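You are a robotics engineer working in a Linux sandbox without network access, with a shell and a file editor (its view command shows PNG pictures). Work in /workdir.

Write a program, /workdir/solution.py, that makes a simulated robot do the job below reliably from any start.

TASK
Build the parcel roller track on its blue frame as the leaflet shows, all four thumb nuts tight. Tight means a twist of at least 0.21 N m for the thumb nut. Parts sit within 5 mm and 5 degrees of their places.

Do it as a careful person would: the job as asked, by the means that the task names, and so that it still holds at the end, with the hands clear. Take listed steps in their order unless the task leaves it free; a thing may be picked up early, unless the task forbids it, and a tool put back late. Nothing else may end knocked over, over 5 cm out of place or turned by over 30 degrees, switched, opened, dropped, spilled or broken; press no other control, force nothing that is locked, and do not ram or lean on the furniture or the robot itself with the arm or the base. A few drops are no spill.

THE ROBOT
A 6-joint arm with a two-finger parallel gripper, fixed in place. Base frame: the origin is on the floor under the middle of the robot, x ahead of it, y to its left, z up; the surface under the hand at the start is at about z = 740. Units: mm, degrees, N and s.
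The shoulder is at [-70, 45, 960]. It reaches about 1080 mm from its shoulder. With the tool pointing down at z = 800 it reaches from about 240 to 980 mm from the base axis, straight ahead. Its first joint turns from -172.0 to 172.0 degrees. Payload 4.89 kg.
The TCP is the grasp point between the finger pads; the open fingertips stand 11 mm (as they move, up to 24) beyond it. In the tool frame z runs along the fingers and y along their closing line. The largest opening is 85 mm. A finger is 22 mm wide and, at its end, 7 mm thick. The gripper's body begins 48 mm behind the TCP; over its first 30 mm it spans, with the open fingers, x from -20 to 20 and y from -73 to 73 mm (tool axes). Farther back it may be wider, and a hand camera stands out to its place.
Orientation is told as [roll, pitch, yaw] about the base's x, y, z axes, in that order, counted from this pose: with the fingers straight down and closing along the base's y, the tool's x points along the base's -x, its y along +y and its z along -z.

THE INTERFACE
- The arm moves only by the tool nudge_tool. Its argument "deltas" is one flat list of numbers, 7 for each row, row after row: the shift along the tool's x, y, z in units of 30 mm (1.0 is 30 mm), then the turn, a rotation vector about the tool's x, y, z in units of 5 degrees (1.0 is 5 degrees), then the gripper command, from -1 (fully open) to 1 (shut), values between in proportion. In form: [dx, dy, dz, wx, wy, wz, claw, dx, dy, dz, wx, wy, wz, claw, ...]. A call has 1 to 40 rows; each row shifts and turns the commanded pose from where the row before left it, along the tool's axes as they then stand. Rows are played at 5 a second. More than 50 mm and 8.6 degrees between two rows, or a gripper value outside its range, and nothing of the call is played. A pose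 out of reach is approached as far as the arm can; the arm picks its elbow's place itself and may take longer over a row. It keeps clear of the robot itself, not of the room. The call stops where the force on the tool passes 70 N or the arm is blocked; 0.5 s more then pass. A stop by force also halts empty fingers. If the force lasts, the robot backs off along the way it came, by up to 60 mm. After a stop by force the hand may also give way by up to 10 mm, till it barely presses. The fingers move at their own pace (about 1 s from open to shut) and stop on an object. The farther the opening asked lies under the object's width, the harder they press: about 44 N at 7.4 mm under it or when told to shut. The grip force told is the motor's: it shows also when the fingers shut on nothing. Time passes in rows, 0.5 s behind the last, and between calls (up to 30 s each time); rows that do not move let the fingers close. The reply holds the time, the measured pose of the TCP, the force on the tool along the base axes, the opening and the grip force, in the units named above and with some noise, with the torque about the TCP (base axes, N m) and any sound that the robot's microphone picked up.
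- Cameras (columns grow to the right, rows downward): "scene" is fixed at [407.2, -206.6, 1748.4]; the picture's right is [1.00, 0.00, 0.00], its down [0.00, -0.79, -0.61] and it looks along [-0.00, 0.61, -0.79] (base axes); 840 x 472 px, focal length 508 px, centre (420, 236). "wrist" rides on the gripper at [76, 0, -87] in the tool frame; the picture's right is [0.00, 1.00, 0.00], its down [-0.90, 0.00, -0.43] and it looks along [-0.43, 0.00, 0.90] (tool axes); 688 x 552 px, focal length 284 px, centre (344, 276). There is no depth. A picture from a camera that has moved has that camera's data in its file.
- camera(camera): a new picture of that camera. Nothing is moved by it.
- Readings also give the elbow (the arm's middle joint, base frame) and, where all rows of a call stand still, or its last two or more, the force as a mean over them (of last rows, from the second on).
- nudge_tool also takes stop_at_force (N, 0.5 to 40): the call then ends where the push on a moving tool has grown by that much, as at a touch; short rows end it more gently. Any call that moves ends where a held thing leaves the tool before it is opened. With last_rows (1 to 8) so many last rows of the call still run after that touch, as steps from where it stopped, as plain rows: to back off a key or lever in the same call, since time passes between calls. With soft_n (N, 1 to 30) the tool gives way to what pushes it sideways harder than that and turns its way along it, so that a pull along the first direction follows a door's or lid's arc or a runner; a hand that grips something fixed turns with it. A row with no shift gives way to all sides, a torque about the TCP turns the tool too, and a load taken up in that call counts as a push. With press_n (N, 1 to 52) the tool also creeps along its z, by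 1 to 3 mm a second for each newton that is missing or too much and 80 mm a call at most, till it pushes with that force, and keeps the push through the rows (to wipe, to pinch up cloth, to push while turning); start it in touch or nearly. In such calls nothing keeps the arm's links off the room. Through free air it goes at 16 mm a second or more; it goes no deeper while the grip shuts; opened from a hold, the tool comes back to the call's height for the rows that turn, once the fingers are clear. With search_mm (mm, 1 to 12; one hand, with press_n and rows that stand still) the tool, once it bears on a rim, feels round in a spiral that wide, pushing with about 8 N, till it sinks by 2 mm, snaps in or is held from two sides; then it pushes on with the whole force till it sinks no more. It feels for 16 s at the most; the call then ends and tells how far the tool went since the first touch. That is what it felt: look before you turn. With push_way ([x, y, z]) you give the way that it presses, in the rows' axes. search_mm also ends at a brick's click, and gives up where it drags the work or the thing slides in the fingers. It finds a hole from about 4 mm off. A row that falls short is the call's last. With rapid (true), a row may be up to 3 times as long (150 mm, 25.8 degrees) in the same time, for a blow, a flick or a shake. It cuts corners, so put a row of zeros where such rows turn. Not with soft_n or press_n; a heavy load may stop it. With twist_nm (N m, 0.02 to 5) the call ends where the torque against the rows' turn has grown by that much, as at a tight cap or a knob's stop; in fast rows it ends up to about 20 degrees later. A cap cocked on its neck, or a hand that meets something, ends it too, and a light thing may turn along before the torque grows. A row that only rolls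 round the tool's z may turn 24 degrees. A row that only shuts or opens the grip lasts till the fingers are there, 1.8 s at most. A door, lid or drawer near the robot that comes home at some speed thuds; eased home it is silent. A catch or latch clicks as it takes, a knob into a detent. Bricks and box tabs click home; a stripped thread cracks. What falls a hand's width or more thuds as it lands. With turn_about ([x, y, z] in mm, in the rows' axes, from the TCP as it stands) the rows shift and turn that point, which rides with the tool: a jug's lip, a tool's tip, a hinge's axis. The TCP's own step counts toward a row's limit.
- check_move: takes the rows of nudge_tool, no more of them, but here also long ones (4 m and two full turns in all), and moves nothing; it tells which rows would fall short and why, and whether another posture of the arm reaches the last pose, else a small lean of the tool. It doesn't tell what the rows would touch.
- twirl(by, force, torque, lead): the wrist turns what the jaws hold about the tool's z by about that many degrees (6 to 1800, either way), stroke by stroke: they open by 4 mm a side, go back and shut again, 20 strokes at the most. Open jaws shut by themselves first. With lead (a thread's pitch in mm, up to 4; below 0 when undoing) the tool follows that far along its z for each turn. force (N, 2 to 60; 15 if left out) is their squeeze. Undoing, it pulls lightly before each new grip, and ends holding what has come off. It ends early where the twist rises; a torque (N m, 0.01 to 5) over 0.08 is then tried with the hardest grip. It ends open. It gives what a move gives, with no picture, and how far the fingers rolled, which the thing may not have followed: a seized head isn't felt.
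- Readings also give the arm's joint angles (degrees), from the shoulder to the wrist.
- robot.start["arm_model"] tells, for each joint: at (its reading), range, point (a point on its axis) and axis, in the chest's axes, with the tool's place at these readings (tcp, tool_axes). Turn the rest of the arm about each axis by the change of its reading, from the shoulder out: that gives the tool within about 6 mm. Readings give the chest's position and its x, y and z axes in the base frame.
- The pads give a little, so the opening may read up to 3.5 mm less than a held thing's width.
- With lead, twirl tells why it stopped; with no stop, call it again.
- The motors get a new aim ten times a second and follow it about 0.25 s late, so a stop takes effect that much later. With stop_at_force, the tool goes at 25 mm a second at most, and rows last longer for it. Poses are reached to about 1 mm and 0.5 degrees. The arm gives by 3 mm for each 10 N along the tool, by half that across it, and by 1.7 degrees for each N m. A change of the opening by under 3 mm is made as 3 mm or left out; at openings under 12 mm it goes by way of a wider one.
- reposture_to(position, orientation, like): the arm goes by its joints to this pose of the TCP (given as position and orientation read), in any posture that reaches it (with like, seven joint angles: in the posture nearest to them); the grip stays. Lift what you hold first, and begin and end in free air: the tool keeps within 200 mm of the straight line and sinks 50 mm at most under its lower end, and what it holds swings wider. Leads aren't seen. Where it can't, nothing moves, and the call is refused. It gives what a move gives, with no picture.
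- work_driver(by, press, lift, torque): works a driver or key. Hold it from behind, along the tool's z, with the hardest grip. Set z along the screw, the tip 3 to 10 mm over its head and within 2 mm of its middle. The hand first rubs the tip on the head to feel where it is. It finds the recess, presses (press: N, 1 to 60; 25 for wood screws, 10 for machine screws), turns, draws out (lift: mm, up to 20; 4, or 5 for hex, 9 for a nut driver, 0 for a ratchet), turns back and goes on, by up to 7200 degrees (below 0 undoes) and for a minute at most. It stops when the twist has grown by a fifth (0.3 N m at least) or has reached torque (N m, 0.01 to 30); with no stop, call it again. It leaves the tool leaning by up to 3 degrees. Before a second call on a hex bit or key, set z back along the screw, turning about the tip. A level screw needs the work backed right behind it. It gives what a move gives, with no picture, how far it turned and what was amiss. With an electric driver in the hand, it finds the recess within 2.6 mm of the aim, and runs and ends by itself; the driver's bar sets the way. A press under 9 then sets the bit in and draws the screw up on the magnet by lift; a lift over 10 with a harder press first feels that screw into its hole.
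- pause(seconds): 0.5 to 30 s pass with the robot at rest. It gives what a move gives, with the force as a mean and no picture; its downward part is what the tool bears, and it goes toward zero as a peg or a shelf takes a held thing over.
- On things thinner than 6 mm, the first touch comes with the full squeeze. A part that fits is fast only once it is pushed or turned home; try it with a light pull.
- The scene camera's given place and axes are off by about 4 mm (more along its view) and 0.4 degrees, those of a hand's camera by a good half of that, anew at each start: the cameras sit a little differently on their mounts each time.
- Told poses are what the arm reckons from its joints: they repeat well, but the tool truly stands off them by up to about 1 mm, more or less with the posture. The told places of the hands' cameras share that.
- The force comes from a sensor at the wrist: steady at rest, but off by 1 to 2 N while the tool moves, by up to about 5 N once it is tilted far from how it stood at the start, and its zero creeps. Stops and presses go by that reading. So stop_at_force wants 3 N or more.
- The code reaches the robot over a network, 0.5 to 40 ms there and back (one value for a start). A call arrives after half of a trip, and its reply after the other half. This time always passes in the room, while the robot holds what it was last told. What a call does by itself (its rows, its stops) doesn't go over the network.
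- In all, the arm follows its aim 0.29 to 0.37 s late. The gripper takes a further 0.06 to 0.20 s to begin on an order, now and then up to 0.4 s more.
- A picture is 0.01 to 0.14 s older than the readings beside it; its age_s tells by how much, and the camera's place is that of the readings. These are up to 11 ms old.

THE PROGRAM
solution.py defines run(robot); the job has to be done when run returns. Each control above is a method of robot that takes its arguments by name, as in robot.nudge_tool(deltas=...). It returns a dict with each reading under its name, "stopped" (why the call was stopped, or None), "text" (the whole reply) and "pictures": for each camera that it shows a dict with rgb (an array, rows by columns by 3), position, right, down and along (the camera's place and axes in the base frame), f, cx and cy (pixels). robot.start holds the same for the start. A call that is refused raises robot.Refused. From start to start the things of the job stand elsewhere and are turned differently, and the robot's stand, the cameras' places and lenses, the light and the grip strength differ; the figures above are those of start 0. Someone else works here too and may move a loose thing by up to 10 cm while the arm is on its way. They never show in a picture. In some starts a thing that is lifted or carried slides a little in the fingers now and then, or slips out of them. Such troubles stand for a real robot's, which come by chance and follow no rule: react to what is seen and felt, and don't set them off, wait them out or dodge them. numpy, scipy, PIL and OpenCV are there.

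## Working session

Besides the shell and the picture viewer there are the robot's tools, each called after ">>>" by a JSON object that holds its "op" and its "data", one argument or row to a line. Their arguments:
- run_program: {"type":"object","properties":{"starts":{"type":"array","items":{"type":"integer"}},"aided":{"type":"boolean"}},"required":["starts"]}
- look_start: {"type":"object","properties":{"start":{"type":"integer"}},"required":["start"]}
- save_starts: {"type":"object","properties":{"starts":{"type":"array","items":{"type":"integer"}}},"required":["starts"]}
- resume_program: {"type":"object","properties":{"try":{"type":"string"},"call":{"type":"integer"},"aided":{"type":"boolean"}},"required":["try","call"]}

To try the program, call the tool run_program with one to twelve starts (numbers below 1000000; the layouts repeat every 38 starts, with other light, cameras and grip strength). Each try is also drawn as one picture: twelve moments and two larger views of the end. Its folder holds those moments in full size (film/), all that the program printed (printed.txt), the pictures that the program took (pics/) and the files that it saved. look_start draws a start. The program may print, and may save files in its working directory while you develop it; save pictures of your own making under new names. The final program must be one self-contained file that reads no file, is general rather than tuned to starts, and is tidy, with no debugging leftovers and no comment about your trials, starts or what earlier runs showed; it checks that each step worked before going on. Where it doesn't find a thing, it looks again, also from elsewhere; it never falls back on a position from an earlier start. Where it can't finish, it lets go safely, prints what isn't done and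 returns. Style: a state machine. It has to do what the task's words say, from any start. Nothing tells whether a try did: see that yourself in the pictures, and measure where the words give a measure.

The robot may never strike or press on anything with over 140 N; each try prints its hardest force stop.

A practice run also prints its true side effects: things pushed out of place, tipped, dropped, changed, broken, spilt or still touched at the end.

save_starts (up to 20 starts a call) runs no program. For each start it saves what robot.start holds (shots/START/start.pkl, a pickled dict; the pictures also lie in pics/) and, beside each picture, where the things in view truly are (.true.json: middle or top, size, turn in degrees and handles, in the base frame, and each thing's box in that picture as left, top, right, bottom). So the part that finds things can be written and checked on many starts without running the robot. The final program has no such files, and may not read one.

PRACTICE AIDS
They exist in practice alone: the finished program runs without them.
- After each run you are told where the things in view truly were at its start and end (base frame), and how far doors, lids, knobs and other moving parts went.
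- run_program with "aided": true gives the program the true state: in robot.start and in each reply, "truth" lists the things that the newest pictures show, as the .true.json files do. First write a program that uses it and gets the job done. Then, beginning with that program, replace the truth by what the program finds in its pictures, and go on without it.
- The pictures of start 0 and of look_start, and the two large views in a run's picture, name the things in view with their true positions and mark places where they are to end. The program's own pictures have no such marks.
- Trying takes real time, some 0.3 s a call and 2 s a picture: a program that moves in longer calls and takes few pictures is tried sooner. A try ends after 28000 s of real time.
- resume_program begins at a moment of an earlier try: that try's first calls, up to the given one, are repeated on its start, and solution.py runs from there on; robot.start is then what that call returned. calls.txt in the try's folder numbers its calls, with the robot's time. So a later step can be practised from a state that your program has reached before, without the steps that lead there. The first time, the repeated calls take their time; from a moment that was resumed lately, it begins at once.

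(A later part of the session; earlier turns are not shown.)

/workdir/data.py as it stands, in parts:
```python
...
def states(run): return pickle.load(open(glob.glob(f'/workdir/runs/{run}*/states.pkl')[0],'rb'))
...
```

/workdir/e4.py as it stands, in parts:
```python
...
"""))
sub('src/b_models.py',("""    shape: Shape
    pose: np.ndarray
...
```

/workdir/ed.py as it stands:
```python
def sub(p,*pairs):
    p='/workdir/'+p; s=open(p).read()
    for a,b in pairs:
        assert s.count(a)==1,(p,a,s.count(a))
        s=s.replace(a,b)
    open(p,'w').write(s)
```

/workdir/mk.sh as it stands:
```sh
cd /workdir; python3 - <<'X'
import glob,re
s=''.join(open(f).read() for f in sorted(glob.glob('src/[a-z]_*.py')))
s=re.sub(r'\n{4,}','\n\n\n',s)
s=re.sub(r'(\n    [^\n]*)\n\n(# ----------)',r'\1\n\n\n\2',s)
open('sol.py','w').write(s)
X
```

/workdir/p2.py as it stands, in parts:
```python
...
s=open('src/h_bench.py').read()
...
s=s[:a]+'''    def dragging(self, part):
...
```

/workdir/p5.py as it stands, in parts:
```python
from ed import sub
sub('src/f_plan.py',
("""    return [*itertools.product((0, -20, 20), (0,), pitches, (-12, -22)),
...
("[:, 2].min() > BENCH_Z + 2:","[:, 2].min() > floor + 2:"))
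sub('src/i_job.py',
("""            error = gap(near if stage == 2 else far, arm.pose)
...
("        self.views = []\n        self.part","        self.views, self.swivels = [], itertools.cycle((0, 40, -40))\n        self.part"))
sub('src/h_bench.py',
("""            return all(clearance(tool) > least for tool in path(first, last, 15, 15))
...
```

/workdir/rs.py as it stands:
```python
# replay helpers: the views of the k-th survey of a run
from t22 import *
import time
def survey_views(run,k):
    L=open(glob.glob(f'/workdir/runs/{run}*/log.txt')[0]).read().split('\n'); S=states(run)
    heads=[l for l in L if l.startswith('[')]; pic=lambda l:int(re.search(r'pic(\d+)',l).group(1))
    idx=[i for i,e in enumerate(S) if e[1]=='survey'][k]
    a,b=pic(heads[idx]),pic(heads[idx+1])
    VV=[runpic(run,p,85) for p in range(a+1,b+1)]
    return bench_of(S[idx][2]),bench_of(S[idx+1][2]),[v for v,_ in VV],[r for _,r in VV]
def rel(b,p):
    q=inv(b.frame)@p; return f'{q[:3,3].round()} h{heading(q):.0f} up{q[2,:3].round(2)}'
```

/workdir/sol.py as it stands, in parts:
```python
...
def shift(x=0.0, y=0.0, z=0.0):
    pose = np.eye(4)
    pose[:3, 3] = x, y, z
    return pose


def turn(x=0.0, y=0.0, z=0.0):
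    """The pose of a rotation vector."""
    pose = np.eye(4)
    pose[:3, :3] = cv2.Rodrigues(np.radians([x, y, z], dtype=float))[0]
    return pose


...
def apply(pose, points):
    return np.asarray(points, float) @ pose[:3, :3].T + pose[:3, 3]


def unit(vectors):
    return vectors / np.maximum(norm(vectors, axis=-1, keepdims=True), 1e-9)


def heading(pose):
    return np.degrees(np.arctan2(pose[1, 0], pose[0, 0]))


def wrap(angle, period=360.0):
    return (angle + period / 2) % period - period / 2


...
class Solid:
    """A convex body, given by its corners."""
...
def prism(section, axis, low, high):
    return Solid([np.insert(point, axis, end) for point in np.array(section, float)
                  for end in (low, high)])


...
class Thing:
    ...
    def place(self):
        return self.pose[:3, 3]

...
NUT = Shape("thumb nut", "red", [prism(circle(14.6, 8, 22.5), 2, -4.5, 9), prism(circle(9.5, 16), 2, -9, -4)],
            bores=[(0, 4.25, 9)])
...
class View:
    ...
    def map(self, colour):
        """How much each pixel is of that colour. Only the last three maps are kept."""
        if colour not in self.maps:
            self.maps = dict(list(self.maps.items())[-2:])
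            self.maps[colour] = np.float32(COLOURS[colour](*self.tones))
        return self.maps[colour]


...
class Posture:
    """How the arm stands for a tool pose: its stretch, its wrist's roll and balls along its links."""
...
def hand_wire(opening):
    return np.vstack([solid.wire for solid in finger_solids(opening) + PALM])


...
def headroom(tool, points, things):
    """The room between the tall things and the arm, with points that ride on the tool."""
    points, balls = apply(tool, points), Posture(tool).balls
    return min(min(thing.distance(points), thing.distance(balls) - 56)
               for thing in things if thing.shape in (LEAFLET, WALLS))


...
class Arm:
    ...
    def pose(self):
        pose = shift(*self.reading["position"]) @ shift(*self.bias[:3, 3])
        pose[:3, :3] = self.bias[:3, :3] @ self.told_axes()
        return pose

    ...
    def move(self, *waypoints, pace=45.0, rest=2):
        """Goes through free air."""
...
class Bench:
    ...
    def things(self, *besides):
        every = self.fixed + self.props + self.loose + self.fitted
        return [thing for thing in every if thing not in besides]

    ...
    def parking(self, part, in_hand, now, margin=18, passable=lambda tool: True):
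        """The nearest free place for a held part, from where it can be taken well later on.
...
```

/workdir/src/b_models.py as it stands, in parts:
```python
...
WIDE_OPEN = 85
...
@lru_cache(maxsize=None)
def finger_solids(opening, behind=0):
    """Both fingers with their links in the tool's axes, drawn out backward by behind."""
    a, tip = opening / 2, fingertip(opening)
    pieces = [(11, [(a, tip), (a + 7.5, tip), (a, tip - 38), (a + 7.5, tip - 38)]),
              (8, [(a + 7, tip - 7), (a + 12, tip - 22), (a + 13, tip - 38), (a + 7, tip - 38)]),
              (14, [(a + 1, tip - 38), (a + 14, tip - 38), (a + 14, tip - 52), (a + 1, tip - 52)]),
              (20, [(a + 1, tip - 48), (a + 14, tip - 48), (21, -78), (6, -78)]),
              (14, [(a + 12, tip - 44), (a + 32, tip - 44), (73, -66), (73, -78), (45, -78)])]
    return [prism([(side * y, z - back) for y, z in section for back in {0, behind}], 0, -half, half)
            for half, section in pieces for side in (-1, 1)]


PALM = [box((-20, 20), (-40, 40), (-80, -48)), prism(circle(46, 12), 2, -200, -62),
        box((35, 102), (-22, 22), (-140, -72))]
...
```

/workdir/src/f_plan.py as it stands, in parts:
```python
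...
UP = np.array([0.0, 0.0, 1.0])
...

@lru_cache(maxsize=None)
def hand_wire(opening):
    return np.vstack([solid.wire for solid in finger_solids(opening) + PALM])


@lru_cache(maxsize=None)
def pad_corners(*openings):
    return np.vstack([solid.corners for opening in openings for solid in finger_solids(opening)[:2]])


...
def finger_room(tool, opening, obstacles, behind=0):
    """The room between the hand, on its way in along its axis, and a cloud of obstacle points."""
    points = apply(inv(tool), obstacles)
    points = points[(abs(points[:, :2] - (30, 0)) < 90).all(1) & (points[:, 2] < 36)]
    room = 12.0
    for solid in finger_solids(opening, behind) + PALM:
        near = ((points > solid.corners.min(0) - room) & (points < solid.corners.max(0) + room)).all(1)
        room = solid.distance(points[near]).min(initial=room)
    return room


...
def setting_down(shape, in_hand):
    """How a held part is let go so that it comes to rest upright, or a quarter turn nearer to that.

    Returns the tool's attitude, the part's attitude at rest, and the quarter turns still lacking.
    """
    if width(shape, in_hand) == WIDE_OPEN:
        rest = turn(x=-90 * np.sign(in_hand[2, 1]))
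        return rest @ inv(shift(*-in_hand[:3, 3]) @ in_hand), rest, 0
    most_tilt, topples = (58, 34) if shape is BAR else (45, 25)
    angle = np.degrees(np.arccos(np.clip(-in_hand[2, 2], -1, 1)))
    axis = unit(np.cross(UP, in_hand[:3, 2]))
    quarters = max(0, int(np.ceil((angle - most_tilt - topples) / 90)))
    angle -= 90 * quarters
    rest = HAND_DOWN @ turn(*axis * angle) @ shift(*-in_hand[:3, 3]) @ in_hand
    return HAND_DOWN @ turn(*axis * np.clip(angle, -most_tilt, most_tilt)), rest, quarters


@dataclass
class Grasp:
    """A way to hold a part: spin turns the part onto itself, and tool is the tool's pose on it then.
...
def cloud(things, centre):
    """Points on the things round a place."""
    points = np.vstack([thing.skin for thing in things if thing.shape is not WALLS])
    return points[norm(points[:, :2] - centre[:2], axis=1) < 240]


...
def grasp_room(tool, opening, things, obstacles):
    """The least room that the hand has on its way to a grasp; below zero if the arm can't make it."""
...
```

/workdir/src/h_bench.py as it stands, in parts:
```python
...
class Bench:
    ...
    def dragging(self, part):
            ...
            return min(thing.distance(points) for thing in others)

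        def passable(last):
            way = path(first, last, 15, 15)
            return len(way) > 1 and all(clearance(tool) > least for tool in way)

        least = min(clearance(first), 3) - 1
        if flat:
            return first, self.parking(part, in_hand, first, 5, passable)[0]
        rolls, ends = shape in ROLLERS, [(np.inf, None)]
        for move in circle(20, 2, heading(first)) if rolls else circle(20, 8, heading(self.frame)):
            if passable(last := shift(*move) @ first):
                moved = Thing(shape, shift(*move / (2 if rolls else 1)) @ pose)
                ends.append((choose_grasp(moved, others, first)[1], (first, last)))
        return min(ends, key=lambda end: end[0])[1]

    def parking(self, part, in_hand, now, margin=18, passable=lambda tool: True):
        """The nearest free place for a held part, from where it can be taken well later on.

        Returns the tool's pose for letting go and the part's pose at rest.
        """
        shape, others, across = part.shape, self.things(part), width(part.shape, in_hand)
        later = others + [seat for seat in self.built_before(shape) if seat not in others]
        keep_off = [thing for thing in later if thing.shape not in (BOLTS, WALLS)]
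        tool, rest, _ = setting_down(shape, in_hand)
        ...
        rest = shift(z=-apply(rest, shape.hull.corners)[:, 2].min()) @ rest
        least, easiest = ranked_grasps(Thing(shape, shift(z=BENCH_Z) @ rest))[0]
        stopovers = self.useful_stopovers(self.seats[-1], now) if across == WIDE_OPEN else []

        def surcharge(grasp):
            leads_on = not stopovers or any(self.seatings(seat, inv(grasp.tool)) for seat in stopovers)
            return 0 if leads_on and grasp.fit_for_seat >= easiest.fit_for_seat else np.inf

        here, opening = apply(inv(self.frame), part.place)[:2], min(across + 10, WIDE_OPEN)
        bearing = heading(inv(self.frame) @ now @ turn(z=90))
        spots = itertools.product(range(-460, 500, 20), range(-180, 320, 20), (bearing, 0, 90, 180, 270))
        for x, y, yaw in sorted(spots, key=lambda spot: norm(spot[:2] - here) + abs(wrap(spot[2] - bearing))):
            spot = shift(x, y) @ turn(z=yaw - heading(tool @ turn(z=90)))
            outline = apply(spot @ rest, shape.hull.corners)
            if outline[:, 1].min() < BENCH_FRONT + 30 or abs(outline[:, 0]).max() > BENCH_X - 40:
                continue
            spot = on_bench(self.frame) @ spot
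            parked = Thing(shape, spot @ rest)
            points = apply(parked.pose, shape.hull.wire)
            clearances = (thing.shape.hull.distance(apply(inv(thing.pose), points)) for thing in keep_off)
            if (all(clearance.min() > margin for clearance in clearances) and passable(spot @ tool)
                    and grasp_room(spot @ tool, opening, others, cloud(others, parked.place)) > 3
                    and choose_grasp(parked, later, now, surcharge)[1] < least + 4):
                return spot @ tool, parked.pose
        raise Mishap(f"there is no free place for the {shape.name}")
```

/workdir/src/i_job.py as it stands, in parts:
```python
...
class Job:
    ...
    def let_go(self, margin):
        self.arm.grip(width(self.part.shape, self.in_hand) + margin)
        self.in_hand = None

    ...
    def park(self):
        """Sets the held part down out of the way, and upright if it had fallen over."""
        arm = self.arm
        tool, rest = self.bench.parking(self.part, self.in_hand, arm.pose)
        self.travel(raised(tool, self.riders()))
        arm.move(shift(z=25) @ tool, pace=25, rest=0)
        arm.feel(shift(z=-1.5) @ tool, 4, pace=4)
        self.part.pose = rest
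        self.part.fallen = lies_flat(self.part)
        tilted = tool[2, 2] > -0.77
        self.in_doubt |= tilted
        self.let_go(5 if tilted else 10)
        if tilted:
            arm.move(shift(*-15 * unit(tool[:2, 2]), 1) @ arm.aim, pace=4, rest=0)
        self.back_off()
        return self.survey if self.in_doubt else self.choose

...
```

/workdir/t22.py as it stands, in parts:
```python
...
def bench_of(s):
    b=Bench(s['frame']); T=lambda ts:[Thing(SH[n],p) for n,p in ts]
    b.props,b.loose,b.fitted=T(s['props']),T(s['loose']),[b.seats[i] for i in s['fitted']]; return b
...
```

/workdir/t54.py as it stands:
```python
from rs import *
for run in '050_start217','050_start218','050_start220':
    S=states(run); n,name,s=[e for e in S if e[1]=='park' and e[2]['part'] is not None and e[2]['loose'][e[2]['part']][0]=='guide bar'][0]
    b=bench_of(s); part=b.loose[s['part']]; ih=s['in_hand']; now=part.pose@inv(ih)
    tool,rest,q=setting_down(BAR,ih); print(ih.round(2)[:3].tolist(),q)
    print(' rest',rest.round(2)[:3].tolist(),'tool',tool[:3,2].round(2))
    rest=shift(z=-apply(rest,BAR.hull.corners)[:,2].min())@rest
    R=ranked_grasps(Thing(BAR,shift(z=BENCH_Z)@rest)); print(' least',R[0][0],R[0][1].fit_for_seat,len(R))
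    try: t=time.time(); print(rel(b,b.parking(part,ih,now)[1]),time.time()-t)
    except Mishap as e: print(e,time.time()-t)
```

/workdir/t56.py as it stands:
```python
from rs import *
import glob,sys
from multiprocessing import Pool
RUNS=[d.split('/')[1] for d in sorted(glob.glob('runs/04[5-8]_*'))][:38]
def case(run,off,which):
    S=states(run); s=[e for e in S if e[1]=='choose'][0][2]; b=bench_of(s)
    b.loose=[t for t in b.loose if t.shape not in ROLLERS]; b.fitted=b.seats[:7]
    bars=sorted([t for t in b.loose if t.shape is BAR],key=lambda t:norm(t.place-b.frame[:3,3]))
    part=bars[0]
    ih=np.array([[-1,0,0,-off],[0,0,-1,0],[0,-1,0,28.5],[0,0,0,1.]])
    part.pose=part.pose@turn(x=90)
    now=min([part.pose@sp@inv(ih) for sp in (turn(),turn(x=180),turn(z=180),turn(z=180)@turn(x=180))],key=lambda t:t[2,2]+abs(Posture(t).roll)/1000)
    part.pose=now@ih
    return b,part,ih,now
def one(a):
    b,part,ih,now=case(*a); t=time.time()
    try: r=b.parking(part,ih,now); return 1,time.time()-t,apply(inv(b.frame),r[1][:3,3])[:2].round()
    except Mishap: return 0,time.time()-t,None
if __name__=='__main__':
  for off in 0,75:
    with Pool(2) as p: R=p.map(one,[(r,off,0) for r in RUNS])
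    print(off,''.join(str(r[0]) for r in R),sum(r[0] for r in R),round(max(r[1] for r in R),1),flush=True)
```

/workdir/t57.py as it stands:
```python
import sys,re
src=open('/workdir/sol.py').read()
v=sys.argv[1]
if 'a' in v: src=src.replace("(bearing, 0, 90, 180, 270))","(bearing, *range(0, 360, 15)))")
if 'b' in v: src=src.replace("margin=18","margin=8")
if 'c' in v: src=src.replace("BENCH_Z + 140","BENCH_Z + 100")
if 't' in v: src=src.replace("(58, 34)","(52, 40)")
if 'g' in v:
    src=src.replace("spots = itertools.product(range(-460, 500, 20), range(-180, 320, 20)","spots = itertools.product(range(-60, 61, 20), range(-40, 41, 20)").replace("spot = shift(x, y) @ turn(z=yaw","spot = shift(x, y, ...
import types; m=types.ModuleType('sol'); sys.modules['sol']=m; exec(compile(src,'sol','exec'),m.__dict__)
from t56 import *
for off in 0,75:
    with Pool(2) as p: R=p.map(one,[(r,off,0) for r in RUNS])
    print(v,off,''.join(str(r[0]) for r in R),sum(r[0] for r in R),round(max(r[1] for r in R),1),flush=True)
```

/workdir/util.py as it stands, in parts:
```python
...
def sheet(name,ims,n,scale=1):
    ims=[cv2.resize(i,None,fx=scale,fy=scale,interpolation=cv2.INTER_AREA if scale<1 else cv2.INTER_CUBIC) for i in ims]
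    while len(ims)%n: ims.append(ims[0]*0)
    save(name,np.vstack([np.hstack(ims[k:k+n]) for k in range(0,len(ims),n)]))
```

```bash
cd /workdir; timeout 250 python3 t57.py atb; for s in 223; do n=$(grep -n "80 N" runs/050_start$s/log.txt | head -1 | cut -d: -f1); sed -n "$((n-18)),$((n+26))p" runs/050_start$s/log.txt | grep -v "feel touch" | cut -c1-210; done; echo; n=$(grep -n "no thumb nut" runs/050_start221/log.txt | head -1 | cut -d: -f1); sed -n "$((n-14)),$((n))p" runs/050_start221/log.txt | grep -v "feel touch" | cut -c1-210;  n=$(grep -n "no thumb nut" runs/050_start219/log.txt | head -1 | cut -d: -f1); sed -n "$((n-10)),$((n))p" runs/050_start219/log.txt | grep -v "feel touch" | cut -c1-210
```

```text
atb 0 11111111111111111111111111111111111111 38 6.6
atb 75 11111111111111111111111011111111111111 37 9.3
      #539 nudge_tool {'press_n': 5, 'twist_nm': 0.1} rows=16 z=839.9 F=[-7.0, 1.5, 3.3] T=[0.01, -0.11, 0.05] w=26.7 
      #540 nudge_tool {'stop_at_force': 10} rows=5 z=839.9 F=[-4.4, 1.4, 0.6] T=[-0.04, -0.16, 0.06] w=26.7 stopped in row 5: touch
[974s #541 pic185 cpu193] tighten thumb nut [-115.  -87.   96.]
[975s #542 pic185 cpu193] check thumb nut [-115.  -87.   96.]
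[976s #543 pic185 cpu193] choose thumb nut [-115.  -87.   96.]
[976s #543 pic185 cpu193] approach thumb nut [260.  21.  14.]
      follow thumb nut True [-0.    0.13  0.34  0.22  0.   -0.  ] agree 0.97/34
      follow thumb nut True [-0.    0.   -0.21 -0.33 -0.    0.  ] agree 0.88/43
[982s #547 pic187 cpu193] take thumb nut [260.  20.  14.]
      #549 nudge_tool {'stop_at_force': 8} rows=10 z=770.0 F=[-0.6, 0.9, 2.3] T=[-0.3, -0.09, 0.01] w=38.0 
[988s #551 pic187 cpu193] lift thumb nut [260.  20.  14.]
      #552 nudge_tool {'stop_at_force': 20} rows=8 z=805.3 F=[-0.2, 1.0, 0.9] T=[-0.22, -0.02, 0.03] w=26.7 
[991s #553 pic187 cpu193] park thumb nut [260.  20.  14.]
      #556 nudge_tool {'stop_at_force': 4} rows=7 z=764.5 F=[-3.2, -0.4, -0.6] T=[0.01, -0.35, 0.35] w=26.7 
      #559 nudge_tool {} rows=4 z=795.6 F=[-6.1, 0.4, 1.7] T=[0.15, -0.48, 0.53] w=31.9 stops so far: 1, the hardest at 80 N | stopped in row 4: the force on the tool passed its limit at 80 N (the readings are 
park: the arm stopped on its way: stopped in row 4: the force on the tool passed its limit at 80 N (the readings are from after the stop); the commanded pose is now the measured one
[1003s #559 pic187 cpu194] recover thumb nut [360.  20.  10.]
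[1005s #560 pic187 cpu194] survey thumb nut [360.  20.  10.]
[1039s #582 pic198 cpu196] choose thumb nut [355.  20.  10.]
[1039s #582 pic198 cpu196] approach thumb nut [355.  20.  10.]
      follow thumb nut True [ 0.62  0.55  0.   -0.   -0.    1.83] agree 1.00/62
      follow thumb nut True [-0.   -0.5   0.01 -0.    0.    0.71] agree 0.98/62
[1044s #586 pic200 cpu196] take thumb nut [356.  20.  10.]
      #588 nudge_tool {'stop_at_force': 8} rows=10 z=768.7 F=[-0.7, 0.5, 0.6] T=[-0.06, -0.1, 0.05] w=38.9 stops so far: 1, the hardest at 80 N
[1051s #590 pic200 cpu196] lift thumb nut [356.  20.  10.]
      #591 nudge_tool {'stop_at_force': 20} rows=8 z=803.4 F=[-1.4, 0.9, -0.1] T=[-0.12, -0.22, 0.03] w=26.7 stops so far: 1, the hardest at 80 N
      pic201 in hand True [-0.02 -0.33  0.02  0.    0.01 -0.  ] agree 1.00/40 w=26.7 F=[-1.1, 0.8, -0.6]
[1054s #593 pic201 cpu196] carry thumb nut [357.  21.  44.]
carry: the arm stopped on its way: DROP: the held thing left the tool
[1057s #594 pic201 cpu196] recover thumb nut [357.  21.  44.]
[1059s #595 pic201 cpu196] survey thumb nut [357.  21.  44.]
      review thumb nut [-0.  0.  0. -0.  0. -0.] agree 0.00 0.00/144
      fallen thumb nut [333. -23.  10.] 52 up [ 0.  0. -1.] agree 0.99
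[1091s #617 pic212 cpu208] choose thumb nut [357.  21.  44.]
[1091s #617 pic212 cpu208] approach thumb nut [333. -23.  10.]
      follow thumb nut True [-0.19  0.71  0.   -0.   -0.    0.59] agree 0.97/66
      follow thumb nut True [-0.01  0.44  0.   -0.   -0.    0.07] agree 1.00/61
[1107s #621 pic214 cpu209] take thumb nut [334. -24.  10.]
      #623 nudge_tool {'stop_at_force': 8} rows=10 z=768.2 F=[-2.4, 0.5, 1.3] T=[-0.09, -0.2, -0.01] w=38.9 stops so far: 1, the hardest at 80 N

      #533 nudge_tool {'stop_at_force': 8} rows=10 z=768.6 F=[-0.1, 0.0, 2.2] T=[0.02, -0.02, 0.01] w=39.1 
[913s #535 pic176 cpu145] lift thumb nut [ 203. -160.   10.]
      #536 nudge_tool {'stop_at_force': 20} rows=8 z=803.6 F=[0.0, -0.4, 1.0] T=[0.05, 0.01, -0.01] w=26.9 
      pic177 in hand True [ 0.1  -0.15  0.1   0.    0.01 -0.  ] agree 1.00/40 w=26.9 F=[0.2, -0.4, 0.8]
[916s #538 pic177 cpu145] carry thumb nut [ 203. -160.   44.]
      #539 nudge_tool {} rows=11 z=871.9 F=[-0.8, -0.2, 1.5] T=[0.03, -0.13, -0.01] w=0.0 heard: thud, thud | stopped in row 10: the held thing left the tool; the commanded pose is now the measured one
carry: the arm stopped on its way: stopped in row 10: the held thing left the tool; the commanded pose is now the measured one
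[919s #539 pic177 cpu145] recover thumb nut [ 203. -160.   44.]
[920s #540 pic177 cpu145] survey thumb nut [ 203. -160.   44.]
      review thumb nut [-0.  0.  0.  0. -0. -0.] agree 0.00 0.00/191
      review end stop [-0.04 -0.15 -0.03 -0.   -0.    0.44] agree 0.70 0.70/317
[980s #576 pic195 cpu153] choose thumb nut [ 203. -160.   44.]
choose: no thumb nut can be taken
      pic125 in hand True [-0.    0.01  0.04  0.   -0.02  0.  ] agree 1.00/40 w=26.9 F=[-0.5, 0.6, 0.5]
      #366 nudge_tool {'stop_at_force': 6} rows=6 z=841.0 F=[-1.2, 0.5, 0.9] T=[-0.11, -0.08, 0.03] w=26.9 stopped in row 5: touch
[575s #366 pic125 cpu64] start_thread thumb nut [-115.  -88.   95.]
      #367 nudge_tool {'press_n': 5, 'twist_nm': 0.1} rows=16 z=840.4 F=[-4.1, 4.4, 5.2] T=[-0.08, -0.07, 0.05] w=26.9 
      #368 nudge_tool {'stop_at_force': 10} rows=5 z=840.4 F=[-1.0, 0.9, -0.7] T=[-0.06, -0.18, 0.04] w=26.9 stopped in row 5: touch
[581s #369 pic125 cpu64] tighten thumb nut [-115.  -88.   95.]
[583s #370 pic125 cpu64] check thumb nut [-115.  -88.   95.]
[584s #371 pic125 cpu64] choose thumb nut [-115.  -88.   95.]
choose: no thumb nut can be taken
```

```bash
cd /workdir; ls runs/050_start223/film runs/050_start221/film; sed -n 553,560p runs/050_start223/calls.txt; cat > t58.py <<'X'
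from rs import *
run='050_start223'
S=states(run); n,name,s=[e for e in S if e[1]=='park' and e[0]==553][0]
b=bench_of(s); part=b.loose[s['part']]; ih=s['in_hand']; now=part.pose@inv(ih)
print([(t.shape.name[:7],rel(b,t.pose)) for t in b.loose+b.props])
tool,rest=b.parking(part,ih,now); print(rel(b,tool),(inv(b.frame)@tool)[:3,:3].round(2))
for nm,t in (('tool',tool),('back',tool@shift(z=-46)),('up',shift(z=50)@tool@shift(z=-46))):
    p=Posture(t); print(nm,t[:3,3].round(),round(p.span),round(p.radius),round(p.roll),round(p.swing),apply(inv(b.frame),p.balls).round().tolist(), headroom(t,hand_wire(32),b.things()))
L=open(f'runs/{run}/log.txt').read()
import glob
f=sorted(glob.glob('runs/050_start221/film/*')); ims=[cv2.imread(x)[:,:,::-1] for x in f]
print([i.shape for i in ims][-3:])
sheet('s.png',[ims[-1] if ims[-1].shape[1]==840 else [i for i in ims if i.shape[1]==840][-1]],1,2)
X
python3 t58.py
```

```text
runs/050_start221/film:
00_0s.png
01_42s.png
02_79s.png
03_128s.png
04_182s.png
05_233s.png
06_356s.png
07_446s.png
08_652s.png
09_893s.png
10_994s.png
11_1117s.png

runs/050_start223/film:
00_0s.png
01_41s.png
02_78s.png
03_120s.png
04_195s.png
05_258s.png
06_381s.png
07_485s.png
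08_690s.png
09_962s.png
10_1068s.png
11_1228s.png
553 991.1 s nudge_tool
554 995.8 s nudge_tool
555 997.2 s nudge_tool
556 999.3 s nudge_tool
557 1000.4 s nudge_tool
558 1001.9 s nudge_tool
559 1003.1 s nudge_tool
560 1004.6 s nudge_tool
[('end sto', '[374. 154.  51.] h90 up[ 0. -0.  1.]'), ('thumb n', '[260.  20.  14.] h-47 up[-1. -0.  0.]'), ('leaflet', '[ -8. 218.   1.] h10 up[0. 0. 1.]'), ('cradle', '[-321.  -25.    0.] h98 up[ 0. -0.  1.]'), ('slotted', '[374. 155.   1.] h90 up[ 0. -0.  1.]')]
[347.  20.  26.] h180 up[-0.71  0.   -0.71] [[-0.71 -0.    0.71]
 [ 0.    1.    0.  ]
 [-0.71  0.   -0.71]]
tool [ 610. -121.  766.] 438 552 78 -9 [[218.0, 19.0, 155.0], [175.0, 19.0, 197.0], [160.0, -78.0, 182.0], [226.0, -89.0, 182.0], [293.0, -99.0, 182.0], [286.0, -142.0, 201.0]] 184.99942171065055
back [609. -88. 798.] 439 555 82 -5 [[185.0, 19.0, 187.0], [143.0, 19.0, 230.0], [133.0, -80.0, 220.0], [200.0, -86.0, 220.0], [267.0, -92.0, 220.0], [263.0, -136.0, 235.0]] 194.4350191961955
up [609. -88. 848.] 442 555 82 -5 [[185.0, 19.0, 237.0], [143.0, 19.0, 280.0], [133.0, -80.0, 270.0], [200.0, -86.0, 270.0], [267.0, -93.0, 270.0], [263.0, -136.0, 280.0]] 216.8635191961955
[(400, 640, 3), (400, 640, 3), (400, 640, 3)]Traceback (most recent call last):
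  File "/workdir/t58.py", line 13, in <module>
    sheet('s.png',[ims[-1] if ims[-1].shape[1]==840 else [i for i in ims if i.shape[1]==840][-1]],1,2)
                                                         ~~~~~~~~~~~~~~~~~~~~~~~~~~~~~~~~~~~^^^^
IndexError: list index out of range
```

View /workdir/v/s.png

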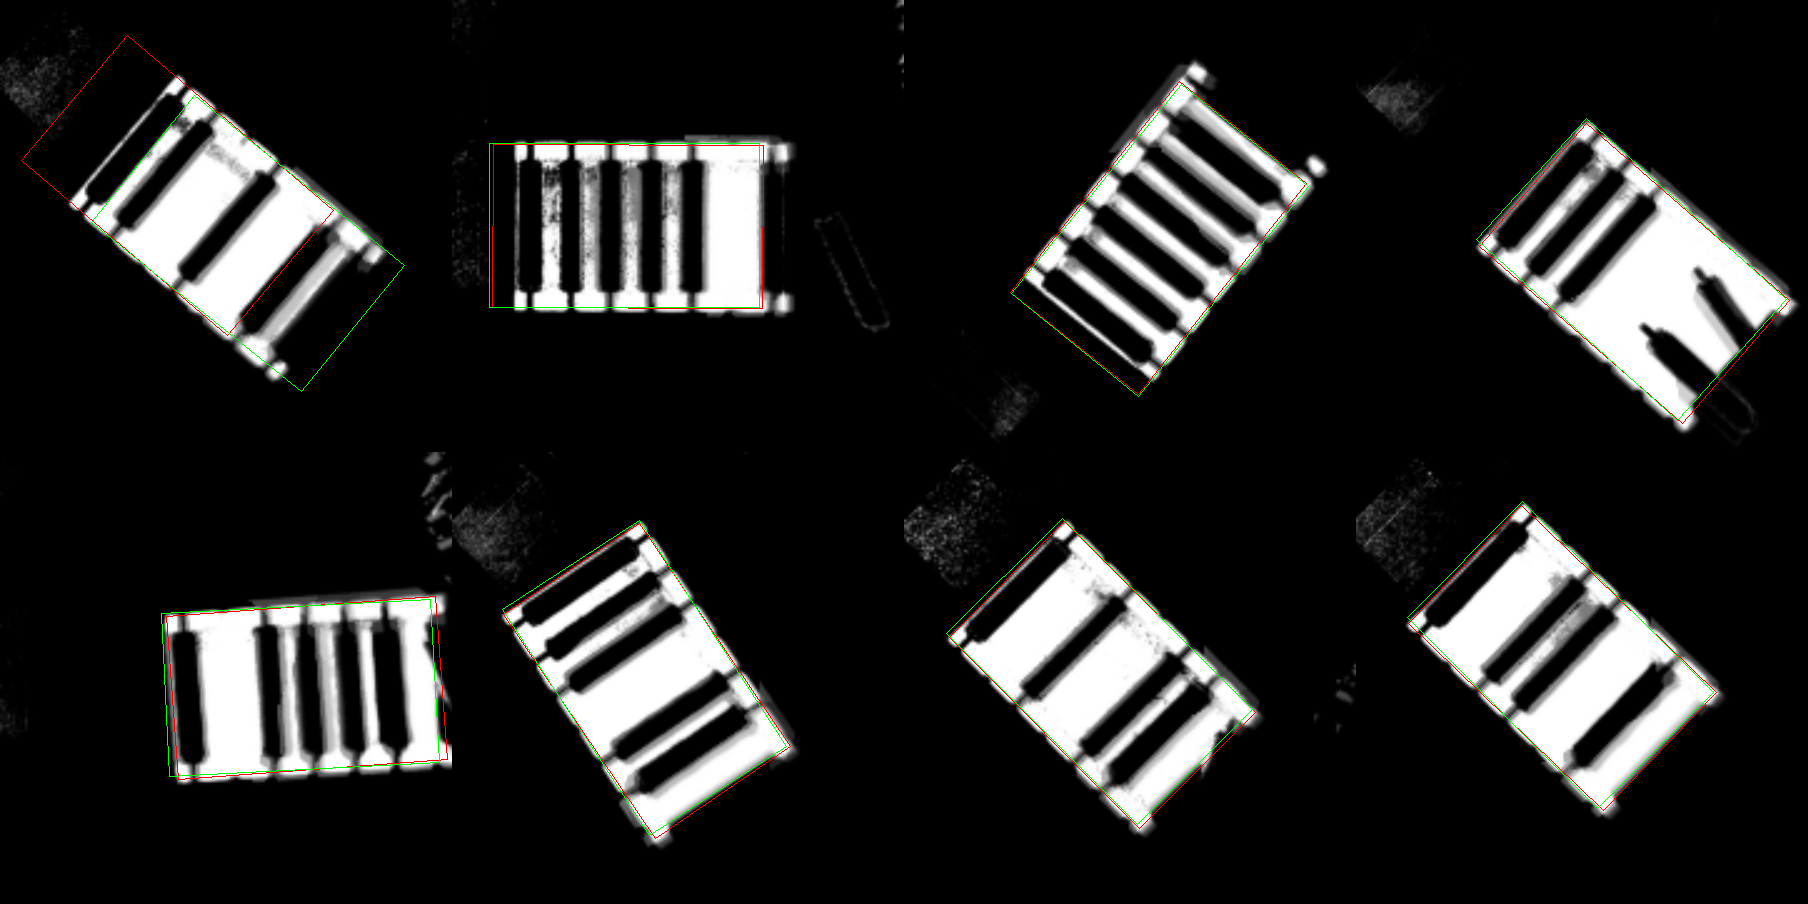

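```bash
cd /workdir; grep -n "class Solid" -A32 src/a_geometry.py; python3 - <<'X'
from rs import *
im=cv2.imread('runs/050_start221/film/11_1117s.png')[:,:,::-1]; im0=cv2.imread('runs/050_start221/film/09_893s.png')[:,:,::-1]
sheet('s.png',[im0[100:400,60:560],im[100:400,60:560]],2,1.7)
X
```

```text
67:class Solid:
68-    """A convex body, given by its corners."""
69-
70-    def __init__(self, corners):
71-        self.corners = np.array(corners, float)
72-        self.hull = ConvexHull(self.corners)
73-        self.planes = np.unique(self.hull.equations.round(5), axis=0)
74-
75-    @cached_property
76-    def edges(self):
77-        """Points along the edges, each with the normals of the two faces that meet there."""
78-        rows, faces, normals = [], self.hull.simplices, self.hull.equations[:, :3]
79-        for i, neighbours in enumerate(self.hull.neighbors):
80-            for j in neighbours:
81-                if i < j and normals[i] @ normals[j] < 0.9999:
82-                    a, b = self.corners[np.intersect1d(faces[i], faces[j])]
83-                    count = max(1, round(norm(b - a) / 2.5))
84-                    rows += [(a + (b - a) * (k + 0.5) / count, normals[i], normals[j])
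85-                             for k in range(count)]
86-        return np.array(rows).transpose(1, 0, 2)
87-
88-    @cached_property
89-    def wire(self):
90-        return np.vstack([self.corners, self.edges[0][::3]])
91-
92-    @cached_property
93-    def skin(self):
94-        """Points that cover the surface."""
95-        low, high = self.corners.min(0), self.corners.max(0)
96-        spacing = max(4.0, norm(high - low) / 55)
97-        axes = [np.linspace(a, b, int((b - a) / spacing) + 2) for a, b in zip(low, high)]
98-        grid = np.stack(np.meshgrid(*axes), -1).reshape(-1, 3)
99-        depth = self.distance(grid)
```

View /workdir/v/s.png

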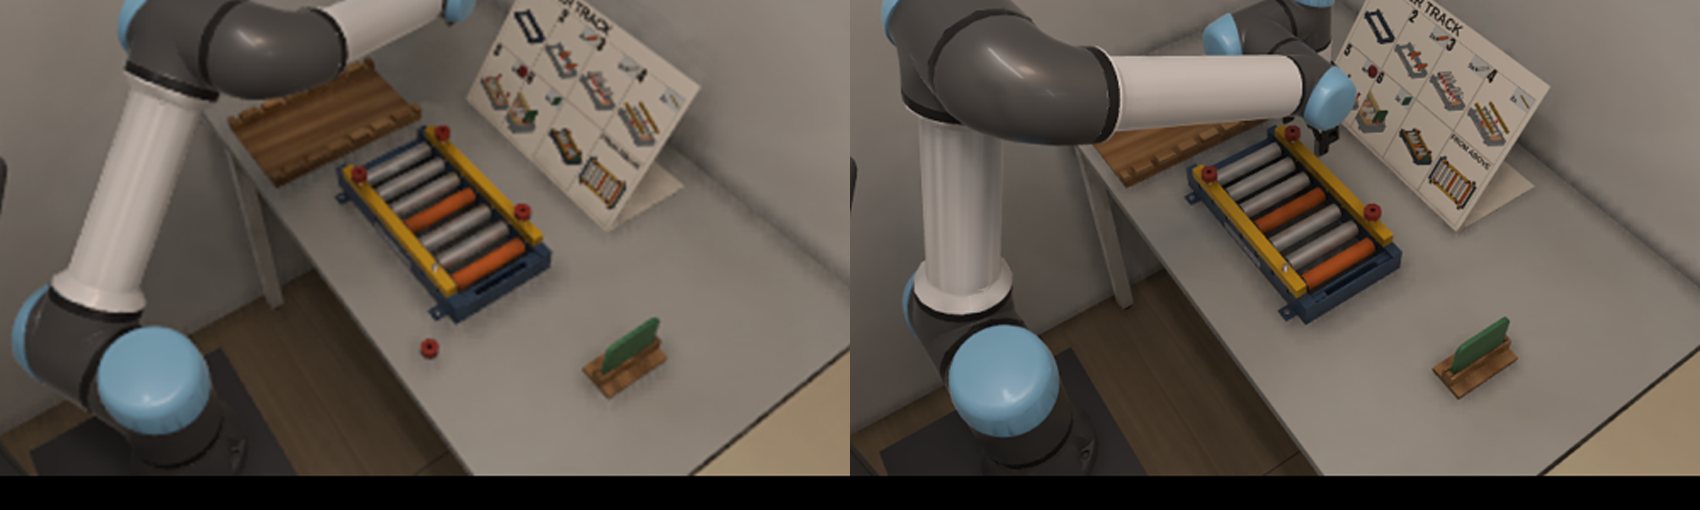

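```bash
cd /workdir; cat > t59.py <<'X'
from rs import *
run='050_start221'; S=states(run); n=sum(e[1]=='survey' for e in S)
b0,b,V,R=survey_views(run,n-3)
ims=[R[i] for i in (0,2,3,10,11,13)]
for i,v in enumerate(V):
    m=v.map('red')*v.clear
    k,lab,st,cen=cv2.connectedComponentsWithStats(np.uint8(m>.5))
    out=[]
    for j in range(1,k):
        if st[j,4]>12:
            d=v.pose[:3,:3]@np.r_[(cen[j]-v.centre)/v.focal,1]; p=v.pose[:3,3]+d*(749-v.pose[2,3])/d[2]
            q=v.pose[:3,3]+d*(820-v.pose[2,3])/d[2]
            if min(norm(q[:2]-s.place[:2]) for s in b.fitted if s.shape is NUT)>22: out.append((apply(inv(b.frame),p)[:2].round().tolist(),int(st[j,4])))
    print(i,[o for o in out if o[0][1]<230][:5])
sheet('s.png',ims,3,0.8)
X
python3 t59.py
```

```text
0 [([132.0, -60.0], 27)]
1 []
2 [([184.0, 94.0], 53), ([18.0, 83.0], 26), ([-17.0, 102.0], 31)]
3 []
4 [([34.0, -72.0], 25), ([125.0, -65.0], 20)]
5 [([-195.0, -254.0], 75), ([13.0, 87.0], 29)]
6 []
7 []
8 [([173.0, 71.0], 13)]
9 [([137.0, 52.0], 13)]
10 [([298.0, -235.0], 98), ([138.0, 38.0], 18), ([96.0, 92.0], 17), ([-61.0, 97.0], 16)]
11 [([123.0, 48.0], 29), ([123.0, -1.0], 15), ([123.0, -48.0], 22)]
12 []
13 [([107.0, -246.0], 111), ([-30.0, 94.0], 18), ([163.0, 93.0], 32)]
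14 [([-12.0, 78.0], 21)]
15 []
16 []
17 [([147.0, -72.0], 19), ([186.0, -70.0], 14), ([186.0, 88.0], 16)]
```

View /workdir/v/s.png

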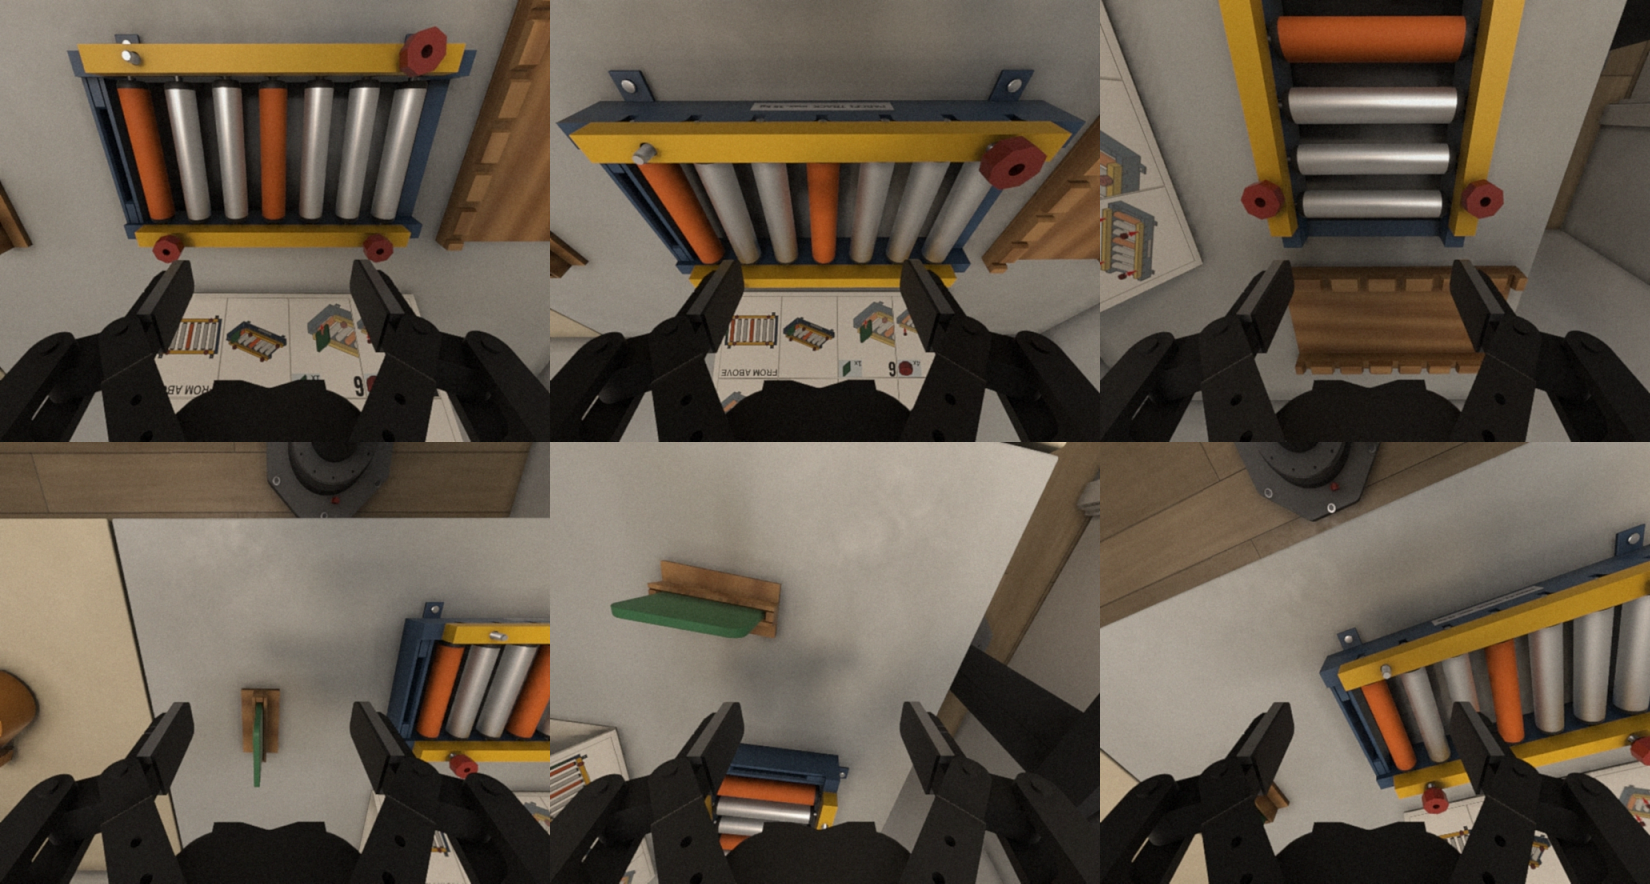

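```bash
cd /workdir; cat > t60.py <<'X'
import glob,re,collections
C=collections.Counter(); starts=0
for d in sorted(glob.glob('runs/0[2-5]*')):
    try: L=open(d+'/log.txt').read().split('\n')
    except Exception: continue
    if not any('#0 ' in l for l in L[:2]): continue
    starts+=1
    for i,l in enumerate(L):
        if 'held thing left' in l and not l.startswith(' '):
            h=[x for x in L[:i] if x.startswith('[')][-1]; m=re.search(r'\] (\w+) ([a-z ]+) (\[.*\])',h)
            if not m: continue
            kind='DROP' if 'DROP' in l else 'real'
            C[kind,m.group(2)]+=1
            if m.group(2)=='thumb nut':
                nxt=[]
                for x in L[i+1:]:
                    nxt.append(x)
                    if '] approach' in x or 'can be taken' in x: break
                f=[x for x in nxt if 'fallen thumb' in x]; z=re.search(r'z=([\d.]+)',L[i-1])
                lost='can be taken' in nxt[-1]
                C[kind,'nut lost']+=lost
                if kind=='real' or lost: print(d[5:],kind,m.group(1),m.group(3),z and z.group(1),'LOST' if lost else '',f and re.search(r'\[.*?\]',f[-1]).group(0))
print(starts,sorted(C.items()))
X
python3 t60.py
```

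```text
031_start159 real carry [439. -19.  45.] 870.2  [439. -20.  10.]
035_start12 real carry [ -58. -185.   45.] 870.7  [  76. -154.   13.]
035_start6 real carry [ 361. -125.   45.] 870.5  [ 238. -116.   10.]
036_start197 real lift [112. -47.   9.] 803.3  [108. -27.  14.]
044_start206 real park [  58. -123.   45.] 799.4 LOST []
045_start234 real carry [468. 178.  46.] 871.0  [308. 153.  10.]
046_start244 real carry [323. 167.  44.] 871.8  [323. 167.   9.]
048_start261 real carry [393. -12.  45.] 872.0  [405. -19.  10.]
050_start214 real carry [ 390. -116.   45.] 871.0  [365. 143.   9.]
050_start221 real carry [ 203. -160.   44.] 871.9 LOST []
050_start223 real carry [394. -10.  45.] 871.8  [212. -95.  10.]
050_start223 real park [334. -24.  10.] 879.5  [334. -66.  10.]
97 [(('DROP', 'brake roller'), 17), (('DROP', 'end stop'), 20), (('DROP', 'guide bar'), 27), (('DROP', 'nut lost'), 0), (('DROP', 'steel roller'), 43), (('DROP', 'thumb nut'), 42), (('real', 'brake roller'), 5), (('real', 'end stop'), 4), (('real', 'guide bar'), 13), (('real', 'nut lost'), 2), (('real', 'steel roller'), 30), (('real', 'thumb nut'), 12)]
```

```bash
cd /workdir; python3 t11.py > t11_pre.txt 2>&1; python3 - <<'X'
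from ed import sub
sub('src/b_models.py',('''def finger_solids(opening, behind=0):
    """Both fingers with their links in the tool's axes, drawn out backward by behind."""''','''def finger_solids(opening):
    """Both fingers with their links in the tool's axes."""'''),
('''    return [prism([(side * y, z - back) for y, z in section for back in {0, behind}], 0, -half, half)
''','''    return [prism([(side * y, z) for y, z in section], 0, -half, half)
'''))
sub('src/f_plan.py',('''@lru_cache(maxsize=None)
def pad_corners''','''@lru_cache(maxsize=None)
def swept_hand(opening, behind):
    """The hand's solids, drawn out backward by behind."""
    return [Solid(np.vstack([solid.corners, solid.corners - behind * UP]))
            for solid in finger_solids(opening) + PALM]


@lru_cache(maxsize=None)
def pad_corners'''),
("    for solid in finger_solids(opening, behind) + PALM:\n        near","    for solid in swept_hand(opening, behind):\n        near"),
("(58, 34) if","(52, 40) if"),
('''@dataclass
class Grasp:''','''def leans(tool):
    return tool[2, 2] > -0.77


def withdrawn(tool):
    """Where a leaning hand goes, level with the bench, so that what it let go can topple upright."""
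    return shift(*-15 * unit(tool[:2, 2]), 1) @ tool if leans(tool) else tool


@dataclass
class Grasp:'''))
sub('src/h_bench.py',("self.parking(part, in_hand, first, 5, passable)","self.parking(part, in_hand, first, (5,), passable)"),
("def parking(self, part, in_hand, now, margin=18, passable","def parking(self, part, in_hand, now, margins=(18, 8), passable"),
('''        here, opening = apply(inv(self.frame), part.place)[:2], min(across + 10, WIDE_OPEN)
        bearing = heading(inv(self.frame) @ now @ turn(z=90))
        spots = itertools.product(range(-460, 500, 20), range(-180, 320, 20), (bearing, 0, 90, 180, 270))
        for x, y, yaw in sorted(spots, key=lambda spot: norm(spot[:2] - here) + abs(wrap(spot[2] - bearing))):
''','''        def roomy(last):
            obstacles, opening = cloud(others, last[:3, 3]), min(across + 10, WIDE_OPEN)
            return all(grasp_room(pose, opening, others, obstacles) > 3 for pose in (last, withdrawn(last)))

        here, bearing = apply(inv(self.frame), part.place)[:2], heading(inv(self.frame) @ now @ turn(z=90))
        yaws = (bearing, *range(0, 360, 15 if leans(tool) else 90))
        spots = sorted(itertools.product(range(-460, 500, 20), range(-180, 320, 20), yaws),
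                       key=lambda spot: norm(spot[:2] - here) + abs(wrap(spot[2] - bearing)))
        for margin, (x, y, yaw) in itertools.product(margins, spots):
'''),
('''                    and grasp_room(spot @ tool, opening, others, cloud(others, parked.place)) > 3
                    and choose_grasp''','''                    and roomy(spot @ tool) and choose_grasp'''))
sub('src/i_job.py',('''        tilted = tool[2, 2] > -0.77
        self.in_doubt |= tilted
        self.let_go(5 if tilted else 10)
        if tilted:
            arm.move(shift(*-15 * unit(tool[:2, 2]), 1) @ arm.aim, pace=4, rest=0)
''','''        self.let_go(5 if leans(tool) else 10)
        if leans(tool):
            self.in_doubt = True
            arm.move(withdrawn(arm.aim), pace=4, rest=0)
'''))
X
sh mk.sh; python3 lint.py; grep -n "roomy(spot" -B2 -A3 src/h_bench.py; python3 t11.py > t11_post.txt 2>&1; diff <(sed 's/ *[0-9.]*s$//' t11_pre.txt) <(sed 's/ *[0-9.]*s$//' t11_post.txt) | head -20; tail -2 t11_post.txt | cut -c1-200; python3 t56.py; python3 t54.py | grep "^\[ *-\?[0-9]\|no free"; sed -i '/^import glob/,$d' t58.py; python3 t58.py | sed -n 2,4p
```

```text
215-            clearances = (thing.shape.hull.distance(apply(inv(thing.pose), points)) for thing in keep_off)
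216-            if (all(clearance.min() > margin for clearance in clearances) and passable(spot @ tool)
217:                    and roomy(spot @ tool) and choose_grasp(parked, later, now, surcharge)[1] < least + 4):
218-                return spot @ tool, parked.pose
219-        raise Mishap(f"there is no free place for the {shape.name}")
37 n14 swings -42..45
     steel roller [-353.  239.] cost 11.8 True off -34 tilt 19 room 12.0 swing 27
0 11111111111111111111111111111111111111 38 10.2
75 11111111111111111111111011111111111111 37 15.3
[460. 200.  10.] h90 up[-0. -0.  1.] 2.0076074600219727
[-260.  240.   11.] h135 up[0. 0. 1.] 1.9723949432373047
[220.   0.  11.] h-90 up[0. 0. 1.] 0.8399953842163086
[270.  49.  26.] h135 up[-0.71  0.   -0.71] [[-0.5   0.71  0.5 ]
 [ 0.5   0.71 -0.5 ]
 [-0.71  0.   -0.71]]
```

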